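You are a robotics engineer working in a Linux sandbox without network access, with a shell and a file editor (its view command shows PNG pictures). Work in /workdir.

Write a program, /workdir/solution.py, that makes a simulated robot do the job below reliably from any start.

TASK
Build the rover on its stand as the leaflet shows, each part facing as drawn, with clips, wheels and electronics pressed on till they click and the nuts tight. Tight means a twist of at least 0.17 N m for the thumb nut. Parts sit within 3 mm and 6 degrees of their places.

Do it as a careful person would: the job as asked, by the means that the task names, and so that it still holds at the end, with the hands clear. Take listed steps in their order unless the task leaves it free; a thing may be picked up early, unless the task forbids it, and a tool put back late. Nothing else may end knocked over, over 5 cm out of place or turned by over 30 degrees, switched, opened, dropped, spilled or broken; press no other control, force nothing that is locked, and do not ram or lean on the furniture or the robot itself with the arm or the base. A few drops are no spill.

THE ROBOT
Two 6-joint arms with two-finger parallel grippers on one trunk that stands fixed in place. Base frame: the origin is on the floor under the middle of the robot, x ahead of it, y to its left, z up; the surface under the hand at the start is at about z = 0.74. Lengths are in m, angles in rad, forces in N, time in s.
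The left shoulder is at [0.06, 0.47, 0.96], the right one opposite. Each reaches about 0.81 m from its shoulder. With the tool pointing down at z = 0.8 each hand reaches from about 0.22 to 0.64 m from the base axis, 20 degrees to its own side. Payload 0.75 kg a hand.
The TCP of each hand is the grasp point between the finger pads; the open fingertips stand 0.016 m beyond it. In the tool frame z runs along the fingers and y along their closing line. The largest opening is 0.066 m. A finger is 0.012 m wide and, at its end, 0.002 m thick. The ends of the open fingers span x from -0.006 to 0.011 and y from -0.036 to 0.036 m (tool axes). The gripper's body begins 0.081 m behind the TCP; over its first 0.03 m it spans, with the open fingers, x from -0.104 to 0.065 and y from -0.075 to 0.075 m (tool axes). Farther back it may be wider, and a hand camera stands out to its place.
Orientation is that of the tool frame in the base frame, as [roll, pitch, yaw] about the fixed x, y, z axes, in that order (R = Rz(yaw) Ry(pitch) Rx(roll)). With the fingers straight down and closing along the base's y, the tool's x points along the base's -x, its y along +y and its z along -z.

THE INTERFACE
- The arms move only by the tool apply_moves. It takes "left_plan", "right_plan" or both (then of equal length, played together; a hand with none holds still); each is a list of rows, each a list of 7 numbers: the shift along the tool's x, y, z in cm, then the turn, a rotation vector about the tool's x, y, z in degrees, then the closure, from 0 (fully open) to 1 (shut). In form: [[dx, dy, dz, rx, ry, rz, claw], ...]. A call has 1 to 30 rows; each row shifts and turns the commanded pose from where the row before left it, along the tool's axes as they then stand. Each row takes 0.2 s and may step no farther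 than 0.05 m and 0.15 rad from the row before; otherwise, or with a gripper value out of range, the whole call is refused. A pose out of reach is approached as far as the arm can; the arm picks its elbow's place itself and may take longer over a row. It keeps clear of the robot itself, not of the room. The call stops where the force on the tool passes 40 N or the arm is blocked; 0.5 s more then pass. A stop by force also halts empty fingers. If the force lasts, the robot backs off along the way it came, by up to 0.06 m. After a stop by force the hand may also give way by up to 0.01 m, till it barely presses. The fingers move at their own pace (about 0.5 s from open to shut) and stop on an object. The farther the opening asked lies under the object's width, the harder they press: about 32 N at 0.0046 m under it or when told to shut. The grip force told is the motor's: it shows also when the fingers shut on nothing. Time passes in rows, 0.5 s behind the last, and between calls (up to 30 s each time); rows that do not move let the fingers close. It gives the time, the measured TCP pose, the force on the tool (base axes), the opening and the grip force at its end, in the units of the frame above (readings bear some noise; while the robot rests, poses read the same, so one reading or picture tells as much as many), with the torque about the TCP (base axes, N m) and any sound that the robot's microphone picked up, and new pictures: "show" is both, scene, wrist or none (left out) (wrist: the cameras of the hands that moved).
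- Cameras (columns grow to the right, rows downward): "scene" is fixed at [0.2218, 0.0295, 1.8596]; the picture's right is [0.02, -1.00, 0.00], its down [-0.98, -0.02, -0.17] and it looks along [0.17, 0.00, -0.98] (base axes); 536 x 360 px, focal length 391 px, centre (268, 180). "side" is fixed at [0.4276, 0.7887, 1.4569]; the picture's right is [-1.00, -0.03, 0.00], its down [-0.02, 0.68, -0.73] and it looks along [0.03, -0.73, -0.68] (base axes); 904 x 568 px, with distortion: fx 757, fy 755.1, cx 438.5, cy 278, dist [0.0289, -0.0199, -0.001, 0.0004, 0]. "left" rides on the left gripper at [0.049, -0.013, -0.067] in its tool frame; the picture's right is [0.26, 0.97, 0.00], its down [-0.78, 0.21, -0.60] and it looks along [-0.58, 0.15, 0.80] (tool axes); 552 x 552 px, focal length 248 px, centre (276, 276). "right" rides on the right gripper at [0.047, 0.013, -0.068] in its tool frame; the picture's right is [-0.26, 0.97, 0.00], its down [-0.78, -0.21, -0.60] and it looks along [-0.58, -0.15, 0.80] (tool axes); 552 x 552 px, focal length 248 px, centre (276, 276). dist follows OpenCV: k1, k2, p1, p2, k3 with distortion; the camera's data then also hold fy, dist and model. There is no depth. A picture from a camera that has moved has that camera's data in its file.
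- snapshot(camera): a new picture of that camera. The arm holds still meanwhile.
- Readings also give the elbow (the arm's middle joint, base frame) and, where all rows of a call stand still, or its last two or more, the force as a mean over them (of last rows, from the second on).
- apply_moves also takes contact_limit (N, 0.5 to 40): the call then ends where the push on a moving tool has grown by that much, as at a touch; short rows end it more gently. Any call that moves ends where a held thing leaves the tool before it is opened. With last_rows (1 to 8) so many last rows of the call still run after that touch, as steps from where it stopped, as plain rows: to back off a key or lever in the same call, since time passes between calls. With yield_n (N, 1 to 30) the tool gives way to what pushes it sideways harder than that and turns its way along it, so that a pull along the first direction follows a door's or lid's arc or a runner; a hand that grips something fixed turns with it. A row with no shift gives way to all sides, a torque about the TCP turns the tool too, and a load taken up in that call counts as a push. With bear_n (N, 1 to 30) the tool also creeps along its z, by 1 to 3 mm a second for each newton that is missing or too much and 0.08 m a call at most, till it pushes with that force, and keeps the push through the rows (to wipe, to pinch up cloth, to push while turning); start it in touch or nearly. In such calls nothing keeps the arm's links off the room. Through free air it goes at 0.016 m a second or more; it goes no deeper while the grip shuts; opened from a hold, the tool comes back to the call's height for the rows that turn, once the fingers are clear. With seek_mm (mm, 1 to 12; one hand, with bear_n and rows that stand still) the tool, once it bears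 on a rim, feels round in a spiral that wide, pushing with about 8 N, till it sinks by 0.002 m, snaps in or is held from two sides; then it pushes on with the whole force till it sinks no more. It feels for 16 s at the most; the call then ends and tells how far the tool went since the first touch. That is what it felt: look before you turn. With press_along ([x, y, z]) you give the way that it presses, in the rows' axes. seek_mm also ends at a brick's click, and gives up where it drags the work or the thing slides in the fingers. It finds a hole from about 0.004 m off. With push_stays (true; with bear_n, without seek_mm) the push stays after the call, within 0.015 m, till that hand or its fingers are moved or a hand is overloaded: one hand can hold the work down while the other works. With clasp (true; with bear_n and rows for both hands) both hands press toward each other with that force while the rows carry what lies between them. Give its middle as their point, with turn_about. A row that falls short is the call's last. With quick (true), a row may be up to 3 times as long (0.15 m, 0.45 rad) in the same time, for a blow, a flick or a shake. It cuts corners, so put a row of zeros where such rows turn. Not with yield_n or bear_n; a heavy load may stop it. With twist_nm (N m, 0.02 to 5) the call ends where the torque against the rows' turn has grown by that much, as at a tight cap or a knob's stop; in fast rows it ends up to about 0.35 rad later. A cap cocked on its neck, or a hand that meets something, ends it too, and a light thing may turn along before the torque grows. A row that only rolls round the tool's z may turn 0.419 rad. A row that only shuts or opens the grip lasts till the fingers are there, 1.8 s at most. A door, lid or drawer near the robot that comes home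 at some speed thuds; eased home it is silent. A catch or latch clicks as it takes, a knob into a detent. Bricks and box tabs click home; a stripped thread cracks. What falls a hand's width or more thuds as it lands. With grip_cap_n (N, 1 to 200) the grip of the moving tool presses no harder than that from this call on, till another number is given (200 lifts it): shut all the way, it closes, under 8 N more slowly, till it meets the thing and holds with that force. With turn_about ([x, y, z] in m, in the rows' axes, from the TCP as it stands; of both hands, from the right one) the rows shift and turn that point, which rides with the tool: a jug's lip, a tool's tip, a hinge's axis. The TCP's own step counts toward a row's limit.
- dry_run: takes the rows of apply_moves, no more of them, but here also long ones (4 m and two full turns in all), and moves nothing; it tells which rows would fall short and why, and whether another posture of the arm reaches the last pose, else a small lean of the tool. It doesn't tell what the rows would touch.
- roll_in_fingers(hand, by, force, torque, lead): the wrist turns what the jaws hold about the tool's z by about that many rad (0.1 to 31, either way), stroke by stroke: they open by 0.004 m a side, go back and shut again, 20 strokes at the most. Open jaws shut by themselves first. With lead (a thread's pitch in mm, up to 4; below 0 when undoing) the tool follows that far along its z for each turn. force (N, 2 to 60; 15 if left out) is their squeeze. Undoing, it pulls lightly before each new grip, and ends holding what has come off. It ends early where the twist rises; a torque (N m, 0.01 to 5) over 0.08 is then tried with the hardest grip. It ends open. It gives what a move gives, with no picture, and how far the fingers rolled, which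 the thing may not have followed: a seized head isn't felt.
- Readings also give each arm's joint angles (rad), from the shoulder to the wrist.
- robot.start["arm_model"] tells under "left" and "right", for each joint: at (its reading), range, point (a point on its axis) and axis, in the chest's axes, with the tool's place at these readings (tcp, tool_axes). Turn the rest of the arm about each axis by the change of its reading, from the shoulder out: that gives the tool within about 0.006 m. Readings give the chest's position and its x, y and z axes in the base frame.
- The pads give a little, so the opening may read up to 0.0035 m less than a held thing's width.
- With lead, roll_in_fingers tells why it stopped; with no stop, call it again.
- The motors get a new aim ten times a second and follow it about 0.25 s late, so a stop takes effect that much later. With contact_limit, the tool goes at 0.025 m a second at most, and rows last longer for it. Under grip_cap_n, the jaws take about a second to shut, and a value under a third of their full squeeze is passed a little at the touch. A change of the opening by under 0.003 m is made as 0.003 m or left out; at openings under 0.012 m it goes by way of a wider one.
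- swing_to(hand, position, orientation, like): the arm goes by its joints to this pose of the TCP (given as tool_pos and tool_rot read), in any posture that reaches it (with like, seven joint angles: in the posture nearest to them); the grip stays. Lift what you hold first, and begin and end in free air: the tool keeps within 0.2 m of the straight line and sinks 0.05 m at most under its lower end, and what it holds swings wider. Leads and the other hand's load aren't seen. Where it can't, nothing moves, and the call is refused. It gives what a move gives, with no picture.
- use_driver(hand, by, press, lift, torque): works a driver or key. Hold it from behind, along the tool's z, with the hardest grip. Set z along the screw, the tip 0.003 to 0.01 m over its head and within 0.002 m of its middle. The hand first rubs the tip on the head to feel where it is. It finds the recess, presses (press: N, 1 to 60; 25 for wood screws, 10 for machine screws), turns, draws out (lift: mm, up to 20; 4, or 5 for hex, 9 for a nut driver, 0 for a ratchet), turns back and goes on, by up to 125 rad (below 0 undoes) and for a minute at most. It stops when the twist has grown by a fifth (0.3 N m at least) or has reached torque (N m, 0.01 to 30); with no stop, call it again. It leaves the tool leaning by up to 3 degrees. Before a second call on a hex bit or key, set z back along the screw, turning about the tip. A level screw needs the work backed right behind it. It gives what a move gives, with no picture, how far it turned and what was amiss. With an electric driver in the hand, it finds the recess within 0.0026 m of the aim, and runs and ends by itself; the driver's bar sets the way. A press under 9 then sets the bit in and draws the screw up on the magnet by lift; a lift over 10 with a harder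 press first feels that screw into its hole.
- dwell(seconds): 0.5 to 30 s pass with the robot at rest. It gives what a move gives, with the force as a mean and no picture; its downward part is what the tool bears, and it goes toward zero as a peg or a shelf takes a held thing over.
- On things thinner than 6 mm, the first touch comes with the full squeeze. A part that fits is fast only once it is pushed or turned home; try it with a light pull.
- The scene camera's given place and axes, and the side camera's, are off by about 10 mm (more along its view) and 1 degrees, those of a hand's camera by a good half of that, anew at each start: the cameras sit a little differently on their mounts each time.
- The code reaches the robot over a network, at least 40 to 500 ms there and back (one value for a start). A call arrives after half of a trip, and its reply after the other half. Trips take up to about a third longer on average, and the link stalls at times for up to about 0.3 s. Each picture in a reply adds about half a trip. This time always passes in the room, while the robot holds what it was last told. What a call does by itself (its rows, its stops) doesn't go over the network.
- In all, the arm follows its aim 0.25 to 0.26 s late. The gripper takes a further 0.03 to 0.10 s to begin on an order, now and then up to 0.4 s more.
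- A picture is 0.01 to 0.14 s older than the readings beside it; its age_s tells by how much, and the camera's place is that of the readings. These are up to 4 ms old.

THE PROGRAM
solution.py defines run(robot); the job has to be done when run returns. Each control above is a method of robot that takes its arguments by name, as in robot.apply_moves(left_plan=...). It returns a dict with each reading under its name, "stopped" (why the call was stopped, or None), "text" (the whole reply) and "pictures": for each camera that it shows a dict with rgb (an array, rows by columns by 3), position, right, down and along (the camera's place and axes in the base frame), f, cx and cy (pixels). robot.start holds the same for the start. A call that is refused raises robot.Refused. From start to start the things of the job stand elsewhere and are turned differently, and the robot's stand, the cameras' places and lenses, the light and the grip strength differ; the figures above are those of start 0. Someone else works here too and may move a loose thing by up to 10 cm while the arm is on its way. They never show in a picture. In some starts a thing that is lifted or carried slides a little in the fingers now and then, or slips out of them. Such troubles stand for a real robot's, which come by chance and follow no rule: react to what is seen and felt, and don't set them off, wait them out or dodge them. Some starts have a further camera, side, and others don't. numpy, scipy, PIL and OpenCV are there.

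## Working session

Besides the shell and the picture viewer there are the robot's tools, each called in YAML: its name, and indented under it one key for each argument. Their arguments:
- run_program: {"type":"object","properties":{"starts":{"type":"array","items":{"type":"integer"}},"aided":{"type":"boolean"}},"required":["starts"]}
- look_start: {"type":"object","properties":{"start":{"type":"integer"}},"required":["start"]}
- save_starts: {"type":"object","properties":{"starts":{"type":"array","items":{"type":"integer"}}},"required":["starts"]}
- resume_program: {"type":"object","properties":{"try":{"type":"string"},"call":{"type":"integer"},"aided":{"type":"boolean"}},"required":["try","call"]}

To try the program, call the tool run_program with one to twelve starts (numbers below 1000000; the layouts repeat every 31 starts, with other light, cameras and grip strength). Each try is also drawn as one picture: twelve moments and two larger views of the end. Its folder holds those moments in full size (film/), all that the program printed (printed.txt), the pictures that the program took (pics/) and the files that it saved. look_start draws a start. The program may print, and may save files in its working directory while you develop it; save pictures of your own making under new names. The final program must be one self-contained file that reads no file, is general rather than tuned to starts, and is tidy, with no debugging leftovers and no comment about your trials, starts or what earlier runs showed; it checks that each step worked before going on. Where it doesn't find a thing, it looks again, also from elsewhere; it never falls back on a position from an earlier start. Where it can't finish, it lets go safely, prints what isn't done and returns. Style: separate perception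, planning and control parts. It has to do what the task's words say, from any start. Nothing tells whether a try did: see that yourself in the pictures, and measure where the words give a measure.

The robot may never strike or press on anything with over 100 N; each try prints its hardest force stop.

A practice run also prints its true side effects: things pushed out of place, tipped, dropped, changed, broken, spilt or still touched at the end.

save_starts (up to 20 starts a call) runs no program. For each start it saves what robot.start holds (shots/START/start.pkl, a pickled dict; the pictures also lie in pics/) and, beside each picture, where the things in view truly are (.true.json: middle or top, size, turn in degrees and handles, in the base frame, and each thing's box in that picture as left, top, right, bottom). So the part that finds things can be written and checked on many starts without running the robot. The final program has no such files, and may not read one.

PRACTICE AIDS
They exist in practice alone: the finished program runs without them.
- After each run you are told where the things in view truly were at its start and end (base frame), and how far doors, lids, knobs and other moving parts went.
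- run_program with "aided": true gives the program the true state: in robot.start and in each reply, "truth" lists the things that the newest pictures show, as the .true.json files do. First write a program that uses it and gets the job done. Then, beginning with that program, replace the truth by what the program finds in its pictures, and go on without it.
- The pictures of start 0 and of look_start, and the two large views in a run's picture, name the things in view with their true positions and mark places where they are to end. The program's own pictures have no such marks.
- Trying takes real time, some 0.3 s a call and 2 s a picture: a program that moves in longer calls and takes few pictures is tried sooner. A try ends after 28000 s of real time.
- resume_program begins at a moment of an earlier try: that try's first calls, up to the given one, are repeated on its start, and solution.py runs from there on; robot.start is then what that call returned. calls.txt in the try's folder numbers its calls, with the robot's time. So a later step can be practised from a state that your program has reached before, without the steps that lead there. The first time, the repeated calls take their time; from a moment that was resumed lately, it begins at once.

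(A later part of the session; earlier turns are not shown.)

```bash
cd /workdir && sed -n "611,680p" runs/049_start471/log.txt | grep -v "examine\|opening" | sed -E 's/observe .*(\*?chass:[^ ]*).* low (\[.*\]) local.*/obs \1 low \2/; s/observe .* low (\[.*\]) local.*/obs - low \1/; s/ free.*//' | cut -c1-160 | cut -d' ' -f1,4- | head -48; rm -f tmp/a.png; python3 tmp/lk.py 049:471 417,419,421,423,425,427 "(0,0,552,552,0.8,3)" plain
```

```text
[420 advance [ -1.22   4.72 -37.77] [37.77] [-9.64  6.13  6.72]
[421 SLIP [-1.41  0.21  1.3   0.57  3.81  0.2 ] 0.15 0.7 6 29
[421 load spacer 0.7 [0. 0. 0. 0. 0. 0.]
[421 obs chass:0.12(-0.3,-0.3,-1.8) low [('chass', 0.12), ('clip', 0.13), ('wheel', 0.04)]
[423 load spacer 0.67 [ 0.03 -0.01  0.1  -0.01 -0.   -0.  ]
[423 obs chass:0.07(-0.3,-0.3,-1.8) low [('chass', 0.07), ('clip', 0.01), ('wheel', 0.11)]
[425 before [  0.82  -0.1  -62.6 ] [-0.03 -0.03  0.13]
[426 load spacer 0.65 [ 0.02 -0.01  0.11 -0.   -0.01 -0.  ]
[426 obs chass:0.07(-0.3,-0.3,-1.8) low [('chass', 0.07), ('clip', 0.01), ('wheel', 0.09)]
[426 probe [-0.  0. -0.] 0.0 [  0.76  -0.45 -57.02] [57.02] [ 2.55 -1.99  3.06]
[427 load spacer 0.66 [ 0.02  0.    0.1   0.01 -0.    0.  ]
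[427 obs chass:0.07(-0.3,-0.3,-1.8) low [('chass', 0.07), ('clip', 0.01), ('wheel', 0.08)]
[427 advance [  1.    -1.11 -48.57] [48.57] [ 1.69 -1.25  3.89]
[428 load spacer 0.66 [ 0.01  0.    0.1   0.01 -0.    0.  ]
[428 obs chass:0.06(-0.3,-0.3,-1.8) low [('chass', 0.06), ('clip', 0.01), ('wheel', 0.07)]
[428 advance [  0.95  -1.32 -40.34] [40.34] [ 1.72 -1.33  3.49]
[429 load spacer 0.63 [-0.    0.    0.08  0.   -0.    0.  ]
[429 obs chass:0.05(-0.3,-0.3,-1.8) low [('chass', 0.05), ('clip', 0.01), ('clip', 0.01), ('wheel', 0.09)]
[429 advance [  0.74  -1.32 -31.94] [31.94] [ 1.92 -1.47  3.75]
[430 load spacer 0.62 [-0.02  0.01  0.08  0.01  0.01  0.  ]
[430 obs chass:0.05(-0.3,-0.3,-1.8) low [('chass', 0.05), ('motor', 0.1), ('clip', 0.01), ('clip', 0.01), ('wheel', 0.07)]
[430 advance [  1.09  -2.19 -20.81] [20.81] [ 1.99 -1.71  2.95]
[431 load spacer 0.6 [ 0.13 -0.07  0.12 -0.03 -0.07 -0.01]
[431 obs chass:0.08(-0.3,-0.3,-1.8) low [('chass', 0.08), ('motor', 0.01), ('clip', 0.01), ('clip', 0.01), ('wheel', 0.07)]
[431 advance [  0.53  -1.78 -11.34] [11.34] [ 0.33 -0.23  2.81]
[432 load spacer 0.6 [ 0.08 -0.01  0.09 -0.01 -0.04 -0.  ]
[432 obs chass:0.10(-0.3,-0.3,-1.8) low [('chass', 0.1), ('motor', 0.02), ('clip', 0.01), ('clip', 0.01), ('wheel', 0.0), ('wheel', 0.05)]
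[432 advance [-0.06 -1.9  -3.09] [3.08] [ 1.88 -0.92  3.82]
[433 load spacer 0.55 [ 0.11 -0.05  0.09 -0.02 -0.06 -0.01]
[433 obs chass:0.10(-0.3,-0.3,-1.8) low [('chass', 0.1), ('motor', 0.01), ('clip', 0.01), ('clip', 0.01), ('wheel', 0.01), ('wheel', 0.06)]
[433 advance [ 0.21 -1.97  0.14] [-0.14] [ 0.42 -0.66  3.12]
[433 seated [ 0.21 -1.97  0.14]
[436 obs chass:0.05(-0.3,-0.3,-1.7) low [('stand', 0.28), ('chass', 0.05), ('motor', 0.01), ('motor', 0.05), ('clip', 0.01), ('wheel', 0.02), ('wh
[436 misfit spacer 1 0.17 [ 0.47  2.83 -1.98  0.16 -0.44 -0.  ]
[437 obs - low [('stand', 0.23), ('board', 0.39), ('chass', 0.05), ('batte', 0.02), ('motor', 0.14), ('motor', 0.05), ('clip', 0.04), ('wheel', 0.
[438 obs - low [('leafl', 0.29), ('stand', 0.12), ('chass', 0.03), ('batte', 0.01), ('motor', 0.05), ('motor', 0.01), ('clip', 0.04), ('clip', 0.0
[438 misfit spacer 3 0.16 [ 0.01 -0.15  0.01 -0.38 -0.27 -0.  ]
[442 TROUBLE the spacer is not in its seat
[442 plan spacer 3.9 | l w12 [457. 345. 761.] tilt 25  | l w12 [556.  57. 805.] tilt 25 
no picture 425
```

View /workdir/tmp/a.png

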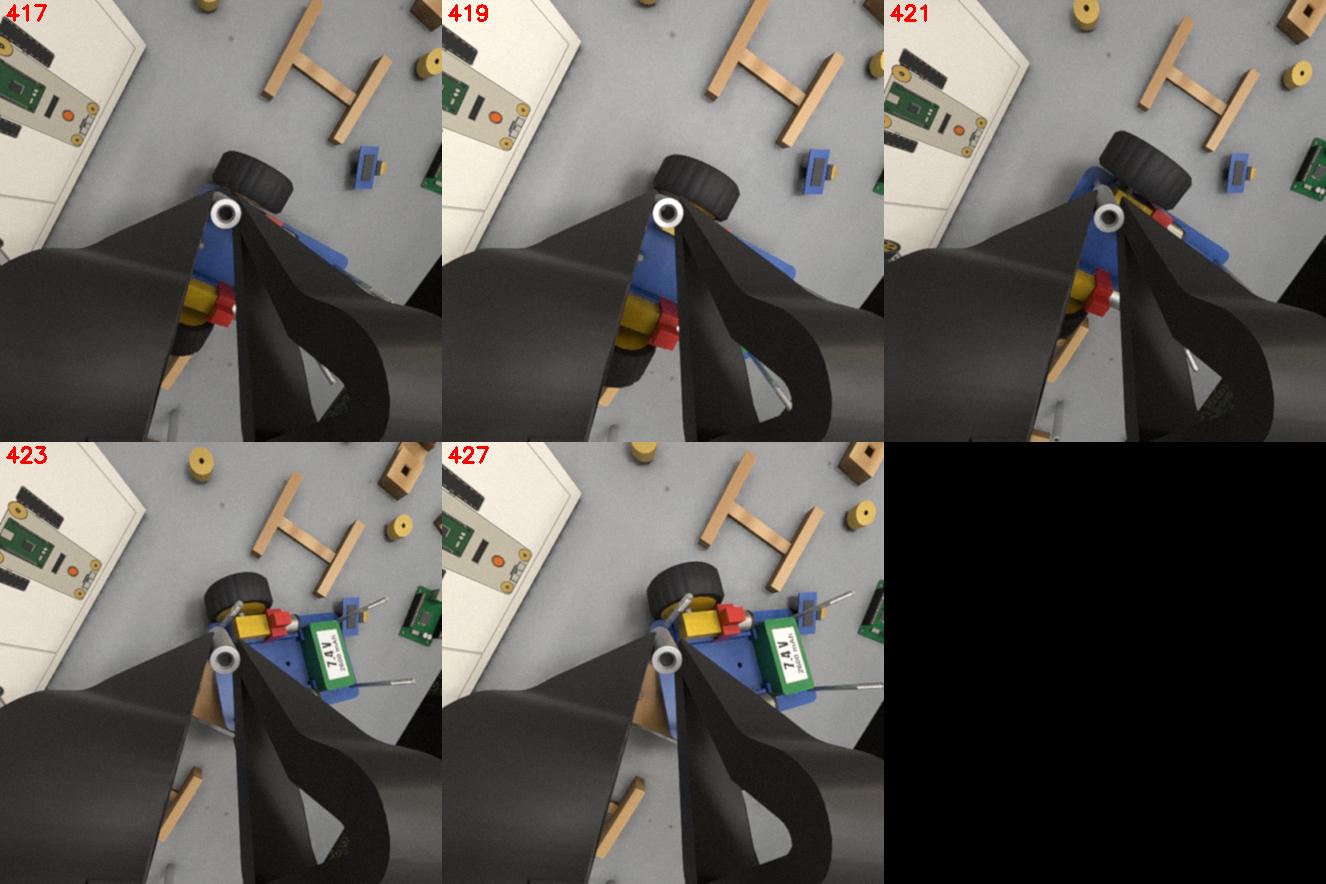

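```bash
cd /workdir && sed -n 118,150p src/d_map.py; grep -n "def outdoes" -A8 src/c_vision.py;  grep -n "def support" -A8 src/c_vision.py; for f in runs/04[789]_start*/log.txt; do grep -A1 "\] SLIP" $f | grep -v "^--" | paste - - | sed -E "s/^\[([0-9]+)[^]]*\] SLIP (\[[^]]*\] [0-9. ]*).*load ([a-z]+).*/${f:14:3} \1 \3 \2/" ; done | grep spacer | sed 's/  */ /g' | cut -c1-100
```

```text
class Load(Part):
    """A part in a hand. Its poses are in the tool's frame; the anchor is where it was when last it moved there."""

    def __init__(self, kind, T, grip, width):
        """grip: the tool's pose in the part's frame with the pinched faces flat between the fingers."""
        super().__init__(kind, T)
        self.anchor, self.pinch, self.across, self.width = self.T, apply(grip, PAD), grip[:3, 1], width
        self.refused = False

    def settle(self, picture, others):
        """Takes its pose from a picture in which the fingers have just shut on it where it lay."""
        tool = picture.T @ inv(picture.calibration.mount())
        centred = pose((0, -apply(self.T, self.pinch)[1], 0)) @ self.T
        results = []
        for T in (centred, spin(self.squaring(), PAD) @ centred):
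            thing = Thing(self.shape, tool @ T)
            ties = [Tie(thing, (1.5, 1.5, 0.4), np.array([1, 1, 4]) * DEG, at=pose(apply(tool, PAD)))]
            results.append((Fit([(picture, thing)], ties, others).run(8, 500).quality(thing)[0], inv(tool) @ thing.T))
        quality, T = max(results, key=lambda entry: entry[0])
        note("settle", round(quality, 2), gap(self.T, T) * [1, 1, 1, 57, 57, 57], "pinch at", apply(T, self.pinch))  #D
        self.T = self.anchor = T

    def squaring(self):
        """The turn by which the fingers bring the pinched faces flat against themselves."""
        return rotvec(turn_onto(self.T[:3, :3] @ self.across, EY))

    def follow(self, picture, others):
        """Takes its pose from a picture, allowing for a slip. Returns how well the picture bears it out."""
        tool = picture.T @ inv(picture.calibration.mount())

        def fit(T, shift, turn, reach):
243:    def outdoes(self, other):
244-        """Whether the picture speaks clearly for this pose of a thing against another. Edges that merely hide don't count."""
245-        away = self.picture.project(self.points()) - self.picture.project(apply(other.thing.T, self.thing.shape.points[self.index]))
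246-        ours, theirs = self.support(), other.support()
247-        apart = ours @ np.abs((away * self.normal).sum(1)) > ours.sum()
248-        return self.quality() > 0.3 and ours.sum() > 1.1 * theirs.sum() + (2 if apart else 8)
249-
250-    def evidence(self):
251-        """The thing's pose as seen from the camera, and the information on it, in the thing's own axes."""
235:    def support(self):
236-        """How much the picture bears out each edge point."""
237-        return self.weight * self.misses(0.9)[1]
238-
239-    def quality(self):
240-        """The share of the expected edges that the picture bears out."""
241-        return float(self.support().sum() / (self.weight.sum() + 1))
242-
243-    def outdoes(self, other):
311 537 spacer [-0.46 -0.34 -2.04 -0.84 -4.77 -0.46] 0.62 0.68 19 24
311 559 spacer [-0.21 0.06 -1.37 0.14 -5.32 0.13] 0.52 0.69 21 28
331 453 spacer [ 0.33 -0.03 0.15 -0.28 -1.21 -0.03] 0.44 0.61 21 27
334 399 spacer [-0.34 0.28 0.48 0.43 -1.45 0.36] 0.62 0.76 25 30
336 517 spacer [ 1.04 -0.58 -1.71 -1.5 -0.59 -0.11] 0.5 0.64 25 32
421 481 spacer [ 0.94 -0.13 0.51 0.3 2.12 0.06] 0.09 0.79 1 7
427 105 spacer [ 1.37 -0.37 -0.88 -1.04 3.27 -0.44] 0.42 0.59 16 24
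431 381 spacer [ 0.05 -0.42 -2.91 -1.43 -4.59 -0.79] 0.53 0.68 15 19
468 410 spacer [ 0.81 0.2 -0.53 0.46 -1.03 0.29] 0.63 0.76 26 30
469 366 spacer [ 0.55 0.43 -1.78 0.39 0.35 0.09] 0.62 0.74 29 35
471 418 spacer [-1.21 0.12 -3.1 0.21 -7.77 0.14] 0.61 0.71 24 29
471 421 spacer [-1.41 0.21 1.3 0.57 3.81 0.2 ] 0.15 0.7 6 29
484 406 spacer [-1.1 0.01 1.22 0.08 -3.11 0. ] 0.47 0.66 23 31
```

```bash
cd /workdir && grep -n "TROUBLE\|checkpoint" runs/049_start477/log.txt | head -14 | cut -c1-80 | tr '\n' ';'; echo; L=$(grep -n "TROUBLE the motor is not in its" runs/049_start477/log.txt | head -1 | cut -d: -f1); sed -n "$((L-90)),${L}p" runs/049_start477/log.txt | grep -v "examine\|opening\|load " | sed -E 's/observe .*(\*?chass:[^ ]*).* low (\[.*\]) local.*/obs \1 low \2/; s/observe .* low (\[.*\]) local.*/obs - low \1/; s/ free.*//' | cut -c1-200 | cut -d' ' -f1,4- | tail -52
```

```text
73:[42 150s cpu40] checkpoint 0;93:[60 224s cpu43] checkpoint 0;129:[87 286s cpu46] checkpoint 1;157:[106 331s cpu49] checkpoint 2;188:[126 381s cpu51] checkpoint 3;192:[128 387s cpu51] TROUBLE the motor is not where it was;211:[149 457s cpu58] checkpoint 3;245:[175 536s cpu65] TROUBLE the motor is not in its seat;276:[201 636s cpu78] checkpoint 3;310:[227 716s cpu84] TROUBLE the motor is not in its seat;314:[235 760s cpu98] TROUBLE there was no way to put the motor aside;319:[245 821s cpu115] TROUBLE there was no way to put the motor aside;322:[249 854s cpu132] TROUBLE there was no way to put the motor aside;324:[253 885s cpu144] TROUBLE no motor could be brought to its seat;
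[120 tipped 0.1 0.54
[120 probe [-0.  0.  0.] 0.0 [-0.49  0.43 -2.22] [2.14 2.29] [ 1.07 -0.98  3.28]
[121 obs chass:0.55(0.0,0.4,0.1) low [('stand', 0.35)]
[121 tipped 0.1 0.54
[121 advance [-0.74  0.66 -1.26] [1.21 1.3 ] [-11.53   9.59   6.3 ]
[121 seated [-0.74  0.66 -1.26]
[124 obs chass:0.59(0.0,0.1,0.0) low []
[124 misfit motor 1 0.7 [ 1.09  0.02 -0.1   4.37  0.72 -0.12]
[125 obs chass:0.62(-0.0,0.1,0.2) low [('leafl', 0.05), ('stand', 0.27), ('upper', 0.03)]
[126 obs chass:0.61(-0.1,0.3,-0.2) low []
[126 misfit motor 3 0.7 [ 0.8  -0.59 -0.04  0.5   1.27 -0.44]
[126 checkpoint 3
[126 plan motor 4.6 | l w19 [306. -42. 751.] tilt 20  | l w19 [503.  13. 795.] tilt 20 
[128 pinpoint motor 0.06 2.3
[128 TROUBLE the motor is not where it was
[133 found motor 0.72 [398.96 -17.79 750.97]
[133 plan motor 11.0 | r w19 [399. -10. 751.] tilt 30  | r w19 [292.  42. 751.] tilt 30  | l w19 [292.  42. 751.] tilt 20  | l w19 [503.  13. 795.] tilt 20 
[135 pinpoint motor 0.85 1.0
[135 obs chass:0.62(0.3,0.3,-0.0) low [('stand', 0.36)]
[136 obs - low [('chass', 0.09), ('batte', 0.01)]
[139 reached [-0.81  1.53  0.82]
[140 settle 0.33 [ 0.48  1.16  0.62  3.97 -0.48 -7.12] pinch at [ 4.38 -0.2  11.92]
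[142 SLIP [ 2.4  -0.01  1.44 -0.45  0.41 -0.01] 0.32 0.79 62 150
[142 obs - low [('space', 0.06), ('chass', 0.02), ('batte', 0.01)]
[144 obs - low [('space', 0.11)]
[149 pinpoint motor 0.92 1.2
[149 obs - low [('space', 0.06)]
[149 checkpoint 3
[149 plan motor 4.0 | l w19 [291.  42. 751.] tilt 20  | l w19 [503.  13. 795.] tilt 20 
[152 pinpoint motor 0.88 0.9
[152 obs - low [('space', 0.07)]
[153 obs - low [('space', 0.07)]
[156 reached [-0.36  0.12 -0.18]
[157 settle 0.84 [ 0.19  0.64  0.15 -0.45 -1.32 -0.43] pinch at [ 3.42  0.19 11.99]
[158 obs - low [('space', 0.07)]
[159 obs - low [('leafl', 0.06), ('stand', 0.29), ('clip', 0.03), ('chass', 0.04), ('motor', 0.06)]
[161 obs - low [('stand', 0.32), ('clip', 0.03), ('chass', 0.04), ('motor', 0.05)]
[163 before [  0.24   0.28 -12.68] [ 0.16 -0.01 -0.12]
[164 obs - low [('stand', 0.31), ('clip', 0.0), ('chass', 0.04), ('motor', 0.01)]
[164 tipped 7.1 0.06
[164 probe [-0.  0.  0.] 0.0 [ 0.34  0.6  -2.85] [2.97 2.72] [-0.31  0.13  3.23]
[165 obs - low [('stand', 0.32), ('clip', 0.0), ('chass', 0.05), ('motor', 0.01)]
[165 tipped 3.3 0.07
[165 advance [ 0.04  1.17 -0.28] [0.33 0.23] [-4.03  4.35  2.84]
[165 seated [ 0.04  1.17 -0.28]
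[168 obs - low [('leafl', 0.06), ('stand', 0.33), ('clip', 0.03), ('chass', 0.03), ('batte', 0.0), ('motor', 0.07), ('motor', 0.04)]
[168 misfit motor 1 0.09 [ 0.25 -1.24  0.42 -0.57 -0.43 -0.23]
[169 obs - low [('leafl', 0.05), ('stand', 0.27), ('thumb', 0.23), ('chass', 0.03), ('batte', 0.0), ('motor', 0.04), ('motor', 0.05)]
[170 obs - low [('leafl', 0.17), ('stand', 0.16), ('clip', 0.02), ('chass', 0.06), ('batte', 0.03), ('motor', 0.03), ('motor', 0.03)]
[170 misfit motor 3 0.08 [-0.23  0.06 -0.41 -0.03 -0.5  -0.03]
[175 found motor 0.72 [511.44 -31.34 751.05]
[175 TROUBLE the motor is not in its seat
```

```bash
cd /workdir && ls && wc -l src/*.py && ls runs | tail -15
```

```text
build.sh
dev
pics
res.py
res.sh
runs
shots
solution.py
src
start0
stocks
stocks_old
tmp
   215 src/a_geometry.py
   276 src/b_models.py
   119 src/b_zrobot.py
   384 src/c_vision.py
   327 src/d_map.py
   260 src/e_finder.py
   153 src/f_planning.py
   288 src/f_transfer.py
   233 src/g_control.py
   171 src/h_job.py
   379 src/i_handling.py
   240 src/j_build.py
  3045 total
048_start431
048_start432
048_start433
049_start467
049_start468
049_start469
049_start470
049_start471
049_start473
049_start474
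049_start475
049_start476
049_start477
049_start478
049_start484
```

```bash
cd /workdir && cat src/i_handling.py
```

```text
class Fitting:
    """A held part on its way into a seat."""

    def __init__(self, visit, host):
        self.arm, self.load, self.seat, self.host = visit.arm, visit.arm.held, visit.stop.seat, host
        self.within = inv(host.T) @ self.load.kind.nearest(host.T @ self.seat.T, visit.T @ self.load.T)
        self.way = host.T[:3, :3] @ self.seat.way
        self.tips, self.planned = apply(inv(self.within) @ self.seat.T, self.seat.tips), visit.T

    def tip(self):
        """The middle of the points that touch first, in the tool's frame."""
        return apply(self.load.T, self.tips.mean(0))

    def aim(self, short, aside=0, turn=0.0):
        """The tool's pose with the part so far short of home, shifted aside and turned about its way."""
        home = self.host.T @ self.within
        return pose(aside - self.way * short) @ spin(turn * self.way, apply(home, self.tips.mean(0))) @ home @ inv(self.load.T)

    def onward(self, start, distance, entry):
        """The tool's pose, turned as at a start, with the tips so much farther on, and back toward the line where they entered."""
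        tip = apply(self.arm.tool(), self.tip()) + self.way * distance + 0.7 * (entry - self.aside())
        return pose(tip - apply(start, self.tip())) @ start

    def push(self, force):
        return force * self.host.T[:3, :3] @ (self.seat.way + self.seat.lean)

    def strayed(self):
        """Whether the part has shifted so much in the fingers that the hand would leave its planned way."""
        miss = gap(self.planned @ pose(PAD), self.aim(0) @ pose(PAD))
        return norm(miss[:3]) > 9 or norm(miss[3:]) > 12 * DEG

    def misses(self):
        return apply(self.host.T @ self.within, self.tips) - apply(self.arm.tool() @ self.load.T, self.tips)

    def short(self):
        """How far the hindmost tip is from home."""
        return (self.misses() @ self.way).max()

    def aside(self):
        miss = self.misses().mean(0)
        return self.way * (self.way @ miss) - miss


class Handler(Station):
    """Takes parts up and puts them down or into their seats."""

    def pinpoint(self, picture, part):
        """Makes sure that a part is where the map has it, or finds it close by."""
        poses = [spin(angle * DEG * EZ, part.middle()) @ part.T for angle in (0, -12, 12)]
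        others = [other for other in self.world.parts if other is not part]
        results = []
        for T in [part.T] + [T for _, T in match_poses(picture, part.shape, poses, 12, others)[:2]]:
            trial = Part(part.kind, T)
            fit = Fit([(picture, trial)], [Finder.tie(trial)], others).run(6, 400)
            results.append((fit.quality(trial)[0] + 0.05 * (T is part.T), trial.T))
        quality, T = max(results, key=lambda entry: entry[0])
        shift = np.abs(apply(T, part.shape.corners) - apply(part.kind.nearest(part.T, T), part.shape.corners)).max()
        note("pinpoint", part.kind.name, round(quality, 2), round(shift, 1))  #D
        if quality < 0.35:
            part.absences = 9
            raise Trouble(f"the {part.kind.name} is not where it was")
        if shift > 2.5:
            self.world.moved(part, T)

    def close_on(self, visit, part, narrowest, widest):
        """Brings the open fingers around a part and shuts them. They have to stop between two openings."""
        arm, grip = visit.arm, inv(part.T) @ visit.T
        arm.set_opening(visit.grasp.opening)
        self.go(arm, straight(arm.chain, visit.T, 40 * EZ)[-1], still=2, show="wrist")
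        picture = arm.picture()
        self.pinpoint(picture, part)
        self.world.observe(picture, part, True)
        note_look(self, arm, picture, part)  #D
        arm.close_in(part.T @ grip, PAD, -EZ, [16], show="wrist")
        self.look(arm, part)
        arm.reach_in(part.T @ grip, [10, 4, 0])
        arm.set_opening(0, show="wrist")
        if not narrowest < arm.opening < widest:
            arm.failures.append(arm.tool())
            arm.set_opening(visit.grasp.opening)
            arm.glide(pose(visit.stop.out) @ arm.tool())
            part.absences = 9
            raise Trouble(f"the {part.kind.name} is not properly between the fingers")

    def lift(self, visit, part, grip):
        """Makes a pinched part the hand's load and raises it, after drawing it out from under the rover if need be."""
        arm = visit.arm
        self.world.remove(part)
        arm.held = Load(part.kind, inv(arm.tool()) @ part.T, grip, arm.opening + 1)
        arm.held.refused = visit.grasp.cost >= CARRY_ONLY
        arm.held.settle(arm.picture(), self.world.parts)
        rover = Room([other.solid() for other in self.world.parts if other.seat or other.kind is STAND])
        if part.seat is None and Router(arm.chain, arm.bodies()[1:], rover).headroom(arm.tool(), 0 * EZ) < 3:
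            arm.glide(pose(self.router(arm).sidestep(arm.tool())) @ arm.tool())
        arm.glide(pose(1.2 * visit.stop.out) @ arm.tool(), show="wrist")
        self.look(arm)

    def take(self, visit, part):
        grasp = visit.grasp
        square = inv(part.T) @ part.kind.nearest(part.T, visit.T @ inv(grasp.T)) @ grasp.T
        widest = max(width for _, axis, width, _ in part.kind.pinches if abs(axis @ grasp.T[:3, 1]) > 0.9 and width < grasp.opening)
        self.close_on(visit, part, grasp.width - 5.5, widest + 2.5)
        self.lift(visit, part, square)

    def fetch(self, visit, part):
        """Catches a part however it lies, and lays it down where the hands get at it well."""
        grip = inv(part.T) @ visit.T
        self.close_on(visit, part, 2.5, OPENING)
        self.lift(visit, part, grip)
        self.unload(visit.arm)

    def let_go(self, arm, opening, seat=None, levels=None):
        """Opens the fingers and lifts the hand. Returns the part that it leaves."""
        arm.relax()
        part = Part(arm.held.kind, arm.tool() @ arm.held.T, seat, levels)
        arm.set_opening(opening)
        arm.held = None
        self.world.parts.append(part)
        arm.glide(pose(35 * EZ) @ arm.tool(), show="wrist")
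        return part

    def park(self, visit):
        arm = visit.arm
        goal = arm.held.kind.nearest(visit.stop.T, visit.T @ arm.held.T)
        self.go(arm, straight(arm.chain, goal @ inv(arm.held.T), 18 * EZ)[-1], still=2, show="wrist")
        self.look(arm)
        arm.close_in(goal @ inv(arm.held.T), PAD, -EZ, [6])
        arm.glide(pose(-2 * EZ) @ goal @ inv(arm.held.T))
        part = self.let_go(arm, visit.grasp.opening)
        part.T = part.kind.settled(part.T)
        picture = arm.picture()
        self.pinpoint(picture, part)
        self.world.observe(picture, part, True)
        note_look(self, arm, picture, part)  #D

    def rehearse(self, visit):
        """Looks at a host with the empty hand, from where a large load will hide it."""
        arm, seat = visit.arm, visit.stop.seat
        arm.set_opening(visit.grasp.opening)
        self.go(arm, straight(arm.chain, visit.T, (seat.depth + 8) * EZ)[-1], still=2, show="wrist")
        self.look(arm, self.world.of(seat.host)[0], True)

    def unload(self, arm):
        """Lays a load down as it hangs in the fingers, and looks how it came to lie."""
        T = plan_unloading(self.world, arm)
        if T is None:
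            raise Trouble(f"there is no room to lay the {arm.held.kind.name} down")
        self.go(arm, arm.chain.solve(pose(20 * EZ) @ T))
        arm.close_in(T, PAD, -EZ, [10, 4, 0])
        part = self.let_go(arm, arm.opening + 12)
        self.world.remove(part)
        self.search_around(part.middle())

    def gauge(self, fitting):
        """Looks how far the held part is from home. One that tips the rover by a shallow seat's rim has not got in at all."""
        picture = self.look(fitting.arm, fitting.host)[0]
        if fitting.seat.kind in (BATTERY, MOTOR) and self.world.tipped(picture):
            return fitting.seat.depth
        return fitting.short()

    def enter(self, fitting, aside, turn):
        """Nears a seat and feels whether the held part goes in."""
        arm, depth, rim, way = fitting.arm, fitting.seat.depth, fitting.seat.rim, fitting.way
        arm.close_in(fitting.aim(depth, aside, turn), fitting.tip(), way, [11, 7], show="wrist")
        self.look(arm, fitting.host)
        self.check_pose(fitting)
        arm.close_in(fitting.aim(depth, aside, turn), fitting.tip(), way, [4.5, 2])
        note("before", fitting.misses().mean(0), gap(arm.tool(), fitting.aim(depth))[3:] / DEG)  #D
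        if fitting.seat.fix == "squeeze":
            arm.glide(fitting.aim(rim - 3, aside, turn), step=1.5, push=fitting.push(1.5), show="wrist")
        else:
            arm.glide(fitting.aim(rim - 7, aside, turn), step=2.5, show="wrist")
        short = self.gauge(fitting)
        note("probe", aside, round(turn / DEG, 1), fitting.misses().mean(0), fitting.misses() @ way, arm.force)  #D
        return short < rim - (1.2 if fitting.seat.fix == "squeeze" else 2.3)

    @staticmethod
    def check_pose(fitting):
        if fitting.strayed():
            raise Trouble(f"the {fitting.seat.kind.name} has shifted in the fingers")

    def slide(self, fitting):
        """Moves a part that has entered its seat on, as far as it goes without force. Returns whether that is home.

        A wheel goes by short steps and a light push, as a long step that is held up would tip the rover.
        """
        arm, seat, start, entry = fitting.arm, fitting.seat, fitting.aim(0), fitting.aside()
        end = seat.slack - 2 if seat.fix == "screw" else 1.5 if seat.fix == "squeeze" else 0
        stride, push = (3, fitting.push(1.5)) if seat.fix == "squeeze" else (12, None)
        short, before = fitting.short(), np.inf
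        while end + 1 < short < before - stride / 6 and norm(fitting.aside()) < 4.5 and not arm.clicked():
            arm.glide(fitting.onward(start, min(stride, short - end + 3), entry), step=stride / 4, push=push, show="wrist")
            short, before = self.gauge(fitting), short
            note("advance", fitting.misses().mean(0), fitting.misses() @ fitting.way, arm.force)  #D
        return short < seat.slack

    def press(self, fitting):
        """Pushes harder and harder till the part clicks or something gives way."""
        arm, seat = fitting.arm, fitting.seat
        arm.aim, rest, start = arm.reading, arm.posture(), apply(arm.tool(), PAD)
        for force in (6, 9, 12, 16, 20, 25):
            if arm.clicked() or norm(apply(arm.tool(), PAD) - start) > seat.slack + 2:
                break
            arm.follow([rest], 2, push=fitting.push(force))
            note("push", force, arm.force, apply(arm.tool(), PAD) - start)  #D

    def back_out(self, fitting):
        """Draws the held part straight out of its seat."""
        arm = fitting.arm
        arm.glide(pose(fitting.way * min(fitting.short() - fitting.seat.depth - 16, 0)) @ arm.tool(), show="wrist")

    def insert(self, fitting):
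        """Brings a held part home in its seat, trying places around the likeliest one."""
        arm, seat, presses = fitting.arm, fitting.seat, 0
        for aside, turn in search_pattern(fitting.way, norm(np.ptp(fitting.tips, axis=0)), 1.5 if seat.kind is WHEEL else 0.9):
            if self.enter(fitting, aside, turn) and self.slide(fitting):
                if seat.fix != "click":
                    return
                self.press(fitting)
                presses += 1
            if seat.fix in ("click", "squeeze") and arm.clicked():
                return
            if presses == 2:
                break
            self.back_out(fitting)
            self.look(arm, fitting.host, True)
        arm.held.refused = True
        arm.failures.append(fitting.planned)
        raise Trouble(f"the {seat.kind.name} does not go home in its seat")

    def misfit(self, part, pictures):
        """How well pictures show a part near its seat, its pose, and how far off that is as a share of what is allowed."""
        host, others = self.world.of(part.seat.host)[0], [other for other in self.world.parts if other is not part]
        home, results = part.kind.nearest(host.T @ part.seat.T, part.T), []
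        for T, reach, favour in ((home, 3, 0.05), (part.T, 8, 0)):
            trial = Part(part.kind, T)
            fit = Fit([(picture, trial) for picture in pictures], [Tie(trial, reach / 2, reach * 0.6 * DEG)], others).run(reach, 400)
            results.append((fit.quality(trial)[0] + favour, trial.T))
        quality, T = max(results, key=lambda entry: entry[0])
        miss = gap(home, part.kind.nearest(T, home))
        note("misfit", part.kind.name, len(pictures), round(quality, 2), miss * [1, 1, 1, 57, 57, 57])  #D
        return quality, T, max(norm(miss[:3]) / 3, norm(miss[3:]) / (6 * DEG))

    def confirm(self, arm, part, caught):
        """Makes sure that a part that was let go sits in its seat; in doubt it looks from two more sides.

        caught: whether it was heard or felt to take hold, so that only clear pictures can tell otherwise.
        """
        host = self.world.of(part.seat.host)[0]
        pictures = [self.look(arm, host, True)[0]]
        quality, T, share = self.misfit(part, pictures)
        if quality < 0.42 or share > 0.7:
            outward = unit((part.middle() - arm.chain.shoulder) * [1, 1, 0])
            for side in SIDES:
                picture = self.view(arm, part.middle(), 140, unit(0.5 * outward + 0.6 * side * np.cross(EZ, outward) - EZ))
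                if picture:
                    self.world.observe(picture, host, True)
                    note_look(self, arm, picture, host)  #D
                    pictures.append(picture)
            quality, T, share = self.misfit(part, pictures)
        if quality < (0.15 if caught else 0.33):
            self.world.remove(part)
            self.search_around(part.middle())
            raise Trouble(f"the {part.kind.name} is not in its seat")
        if share > (1.6 if caught else 1) and quality > 0.33:
            part.levels = [T]
            self.world.moved(part, T)
            raise Trouble(f"the {part.kind.name} sits askew")

    def mount(self, visit):
        arm, seat, host = visit.arm, visit.stop.seat, self.world.of(visit.stop.seat.host)[0]
        fitting, arm.sounds = Fitting(visit, host), ""
        self.check_pose(fitting)
        self.go(arm, straight(arm.chain, fitting.aim(seat.depth + 12), 10 * EZ)[-1], still=2, show="wrist")
        self.look(arm, host, True)
        self.check_pose(fitting)
        try:
            self.insert(fitting)
        except Trouble:
            if arm.gripping() and not arm.clicked():
                arm.relax()
                self.back_out(fitting)
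                raise
        note("seated", fitting.misses().mean(0))  #D
        part = self.let_go(arm, visit.grasp.opening, seat, [host.T @ seat.T])
        if seat.fix in ("screw", "squeeze"):
            self.look(arm, host, True)
        else:
            self.confirm(arm, part, arm.clicked())
            part.fast = seat.fix == "drop" or arm.clicked()

    def overhang(self, arm, wheel):
        """How much farther than usual a wheel, which may droop, stands out on its shaft."""
        host, others = self.world.of(CHASSIS)[0], [other for other in self.world.parts if other is not wheel]
        picture, results = self.look(arm, host)[0], []
        home = host.T @ wheel.seat.T
        for out, droop in ((2, 0), (6, 0), (10, 0), (6, 16), (10, 12), (10, 24)):
            trial = Part(WHEEL, home @ pose(out * EX, rot(droop * DEG * EY)))
            fit = Fit([(picture, trial)], [Tie(trial, 3, 6 * DEG)], others).run(8, 400)
            results.append((fit.quality(trial)[0], apply(inv(home) @ trial.T, WHEEL.body.corners)[:, 0].max() - 17))
        quality, overhang = max(results)
        note("overhang", round(quality, 2), round(overhang, 1))  #D
        if quality < 0.35:
            self.confirm(arm, wheel, False)
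            raise Trouble("the wheel is hard to make out")
        return max(overhang, 0)

    def squeeze(self, wheel):
        """Presses a wheel home by pinching it together with its motor, which leaves the rover at rest."""
        host = self.world.of(wheel.seat.host)[0]
        home = Part(WHEEL, host.T @ wheel.seat.T)
        visits = plan_pinch(self.arms, home, self.world.obstacles(), WHEEL_AND_MOTOR)[1]
        if not visits:
            raise Trouble("no hand can press the wheel on")
        arm, grip = visits[0].arm, inv(host.T) @ visits[0].T
        arm.set_opening(OPENING)
        self.go(arm, straight(arm.chain, host.T @ grip, 45 * EZ)[-1], still=2, show="wrist")
        outward = pose(self.overhang(arm, wheel) * home.T[:3, 0])
        arm.close_in(outward @ host.T @ grip, PAD, -EZ, [40, 28, 17], show="wrist")
        self.look(arm, host)
        arm.reach_in(host.T @ grip, [16, 10, 4, 0])
        note("at squeeze", apply(host.T @ grip, PAD) - apply(arm.tool(), PAD), arm.hand, round(angle_between(grip[:3, 2], -EZ) / DEG))  #D
        arm.sounds = ""
        arm.set_opening(0)
        note("squeezed", apply(host.T @ grip, PAD) - apply(arm.tool(), PAD), arm.opening)  #D
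        clicked, flush = arm.clicked(), 47 < arm.opening < 50
        arm.set_opening(OPENING)
        arm.glide(pose(45 * EZ) @ arm.tool(), show="wrist")
        self.confirm(arm, wheel, clicked)
        if not clicked and not flush:
            raise Trouble("the wheel does not click")
        wheel.fast = True

    def regrip(self, arm, nut, height, path):
        """Takes the open fingers along a path over a nut on its post, and shuts them on it at the end."""
        arm.glide(*(pose((height + 11) * EZ) @ nut.T @ tool for tool in path), step=5, turn=0.15, show="wrist")
        self.look(arm, nut)
        arm.reach_in(pose(height * EZ) @ nut.T @ path[-1], [8, 5, 2.5, 0] if arm.lost else [4, 0])
        arm.set_opening(0)
        if abs(arm.opening - 22.6) > 2.5:
            raise Trouble("the thumb nut is not properly between the fingers")

    def screw(self, nut):
        """Turns a nut down its post till the twist rises, and then tightens it by two more firm strokes.

        A stroke is firm if it stalls, or if it ends with the fingers slipping under a risen twist. The longer they
        slip without stalling, the weaker their grip must be, and the less is asked of it.
        """
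        arm, stroke = plan_stroke(self.world, self.arms, nut)
        if arm is None:
            raise Trouble("no hand can turn the thumb nut")
        arm.set_opening(32)
        self.go(arm, straight(arm.chain, nut.T @ stroke[0], 25 * EZ)[-1], still=2, show="wrist")
        self.look(arm, nut, True)
        arm.close_in(nut.T @ stroke[0], PAD, -EZ, [19])
        free, firm, at = [FREE_TWIST], 0, 0
        while firm < 3:
            if nut.turned > 1.6 * THREAD_TURN:
                nut.turned = THREAD_TURN
                raise Trouble("the thumb nut does not get tight")
            first = max(len(stroke) - 9, 0) if firm else 0
            height = max(THREAD_TURN - nut.turned, 0) * THREAD_LEAD + (nut.levels[0] - nut.T)[2, 3] - 0.6
            self.regrip(arm, nut, height, stroke[first:at + 1][::-1] if at > first else stroke[at:first + 1])
            twist_nm = np.interp(nut.turned - THREAD_TURN, (0, 4), TIGHT_TWISTS) if firm else SEATED_TWIST
            stalled = arm.wind(pose((height - 1) * EZ) @ nut.T @ stroke[first + 1:], float(twist_nm))
            at = int(np.argmin([norm(gap(nut.T @ tool, arm.tool())[3:]) for tool in stroke]))
            nut.turned += max(at - first, 1) * STROKE_STEP
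            if nut.turned > (1 if firm else 0.9) * THREAD_TURN:
                firm += stalled or arm.twist > np.median(free) + SEATED_TWIST
            elif not stalled:
                free.append(arm.twist)
            note("turn", round(nut.turned, 1), stalled, firm, at - first, apply(pose(height * EZ) @ nut.T @ stroke[at], PAD) - apply(arm.tool(), PAD), round(arm.opening, 1), round(arm.twist - np.median(free), 2))  #D
            arm.set_opening(32)
        arm.glide(pose(30 * EZ) @ arm.tool(), show="wrist")
        self.look(arm, nut)
        self.confirm(arm, nut, True)
        nut.fast = True
```

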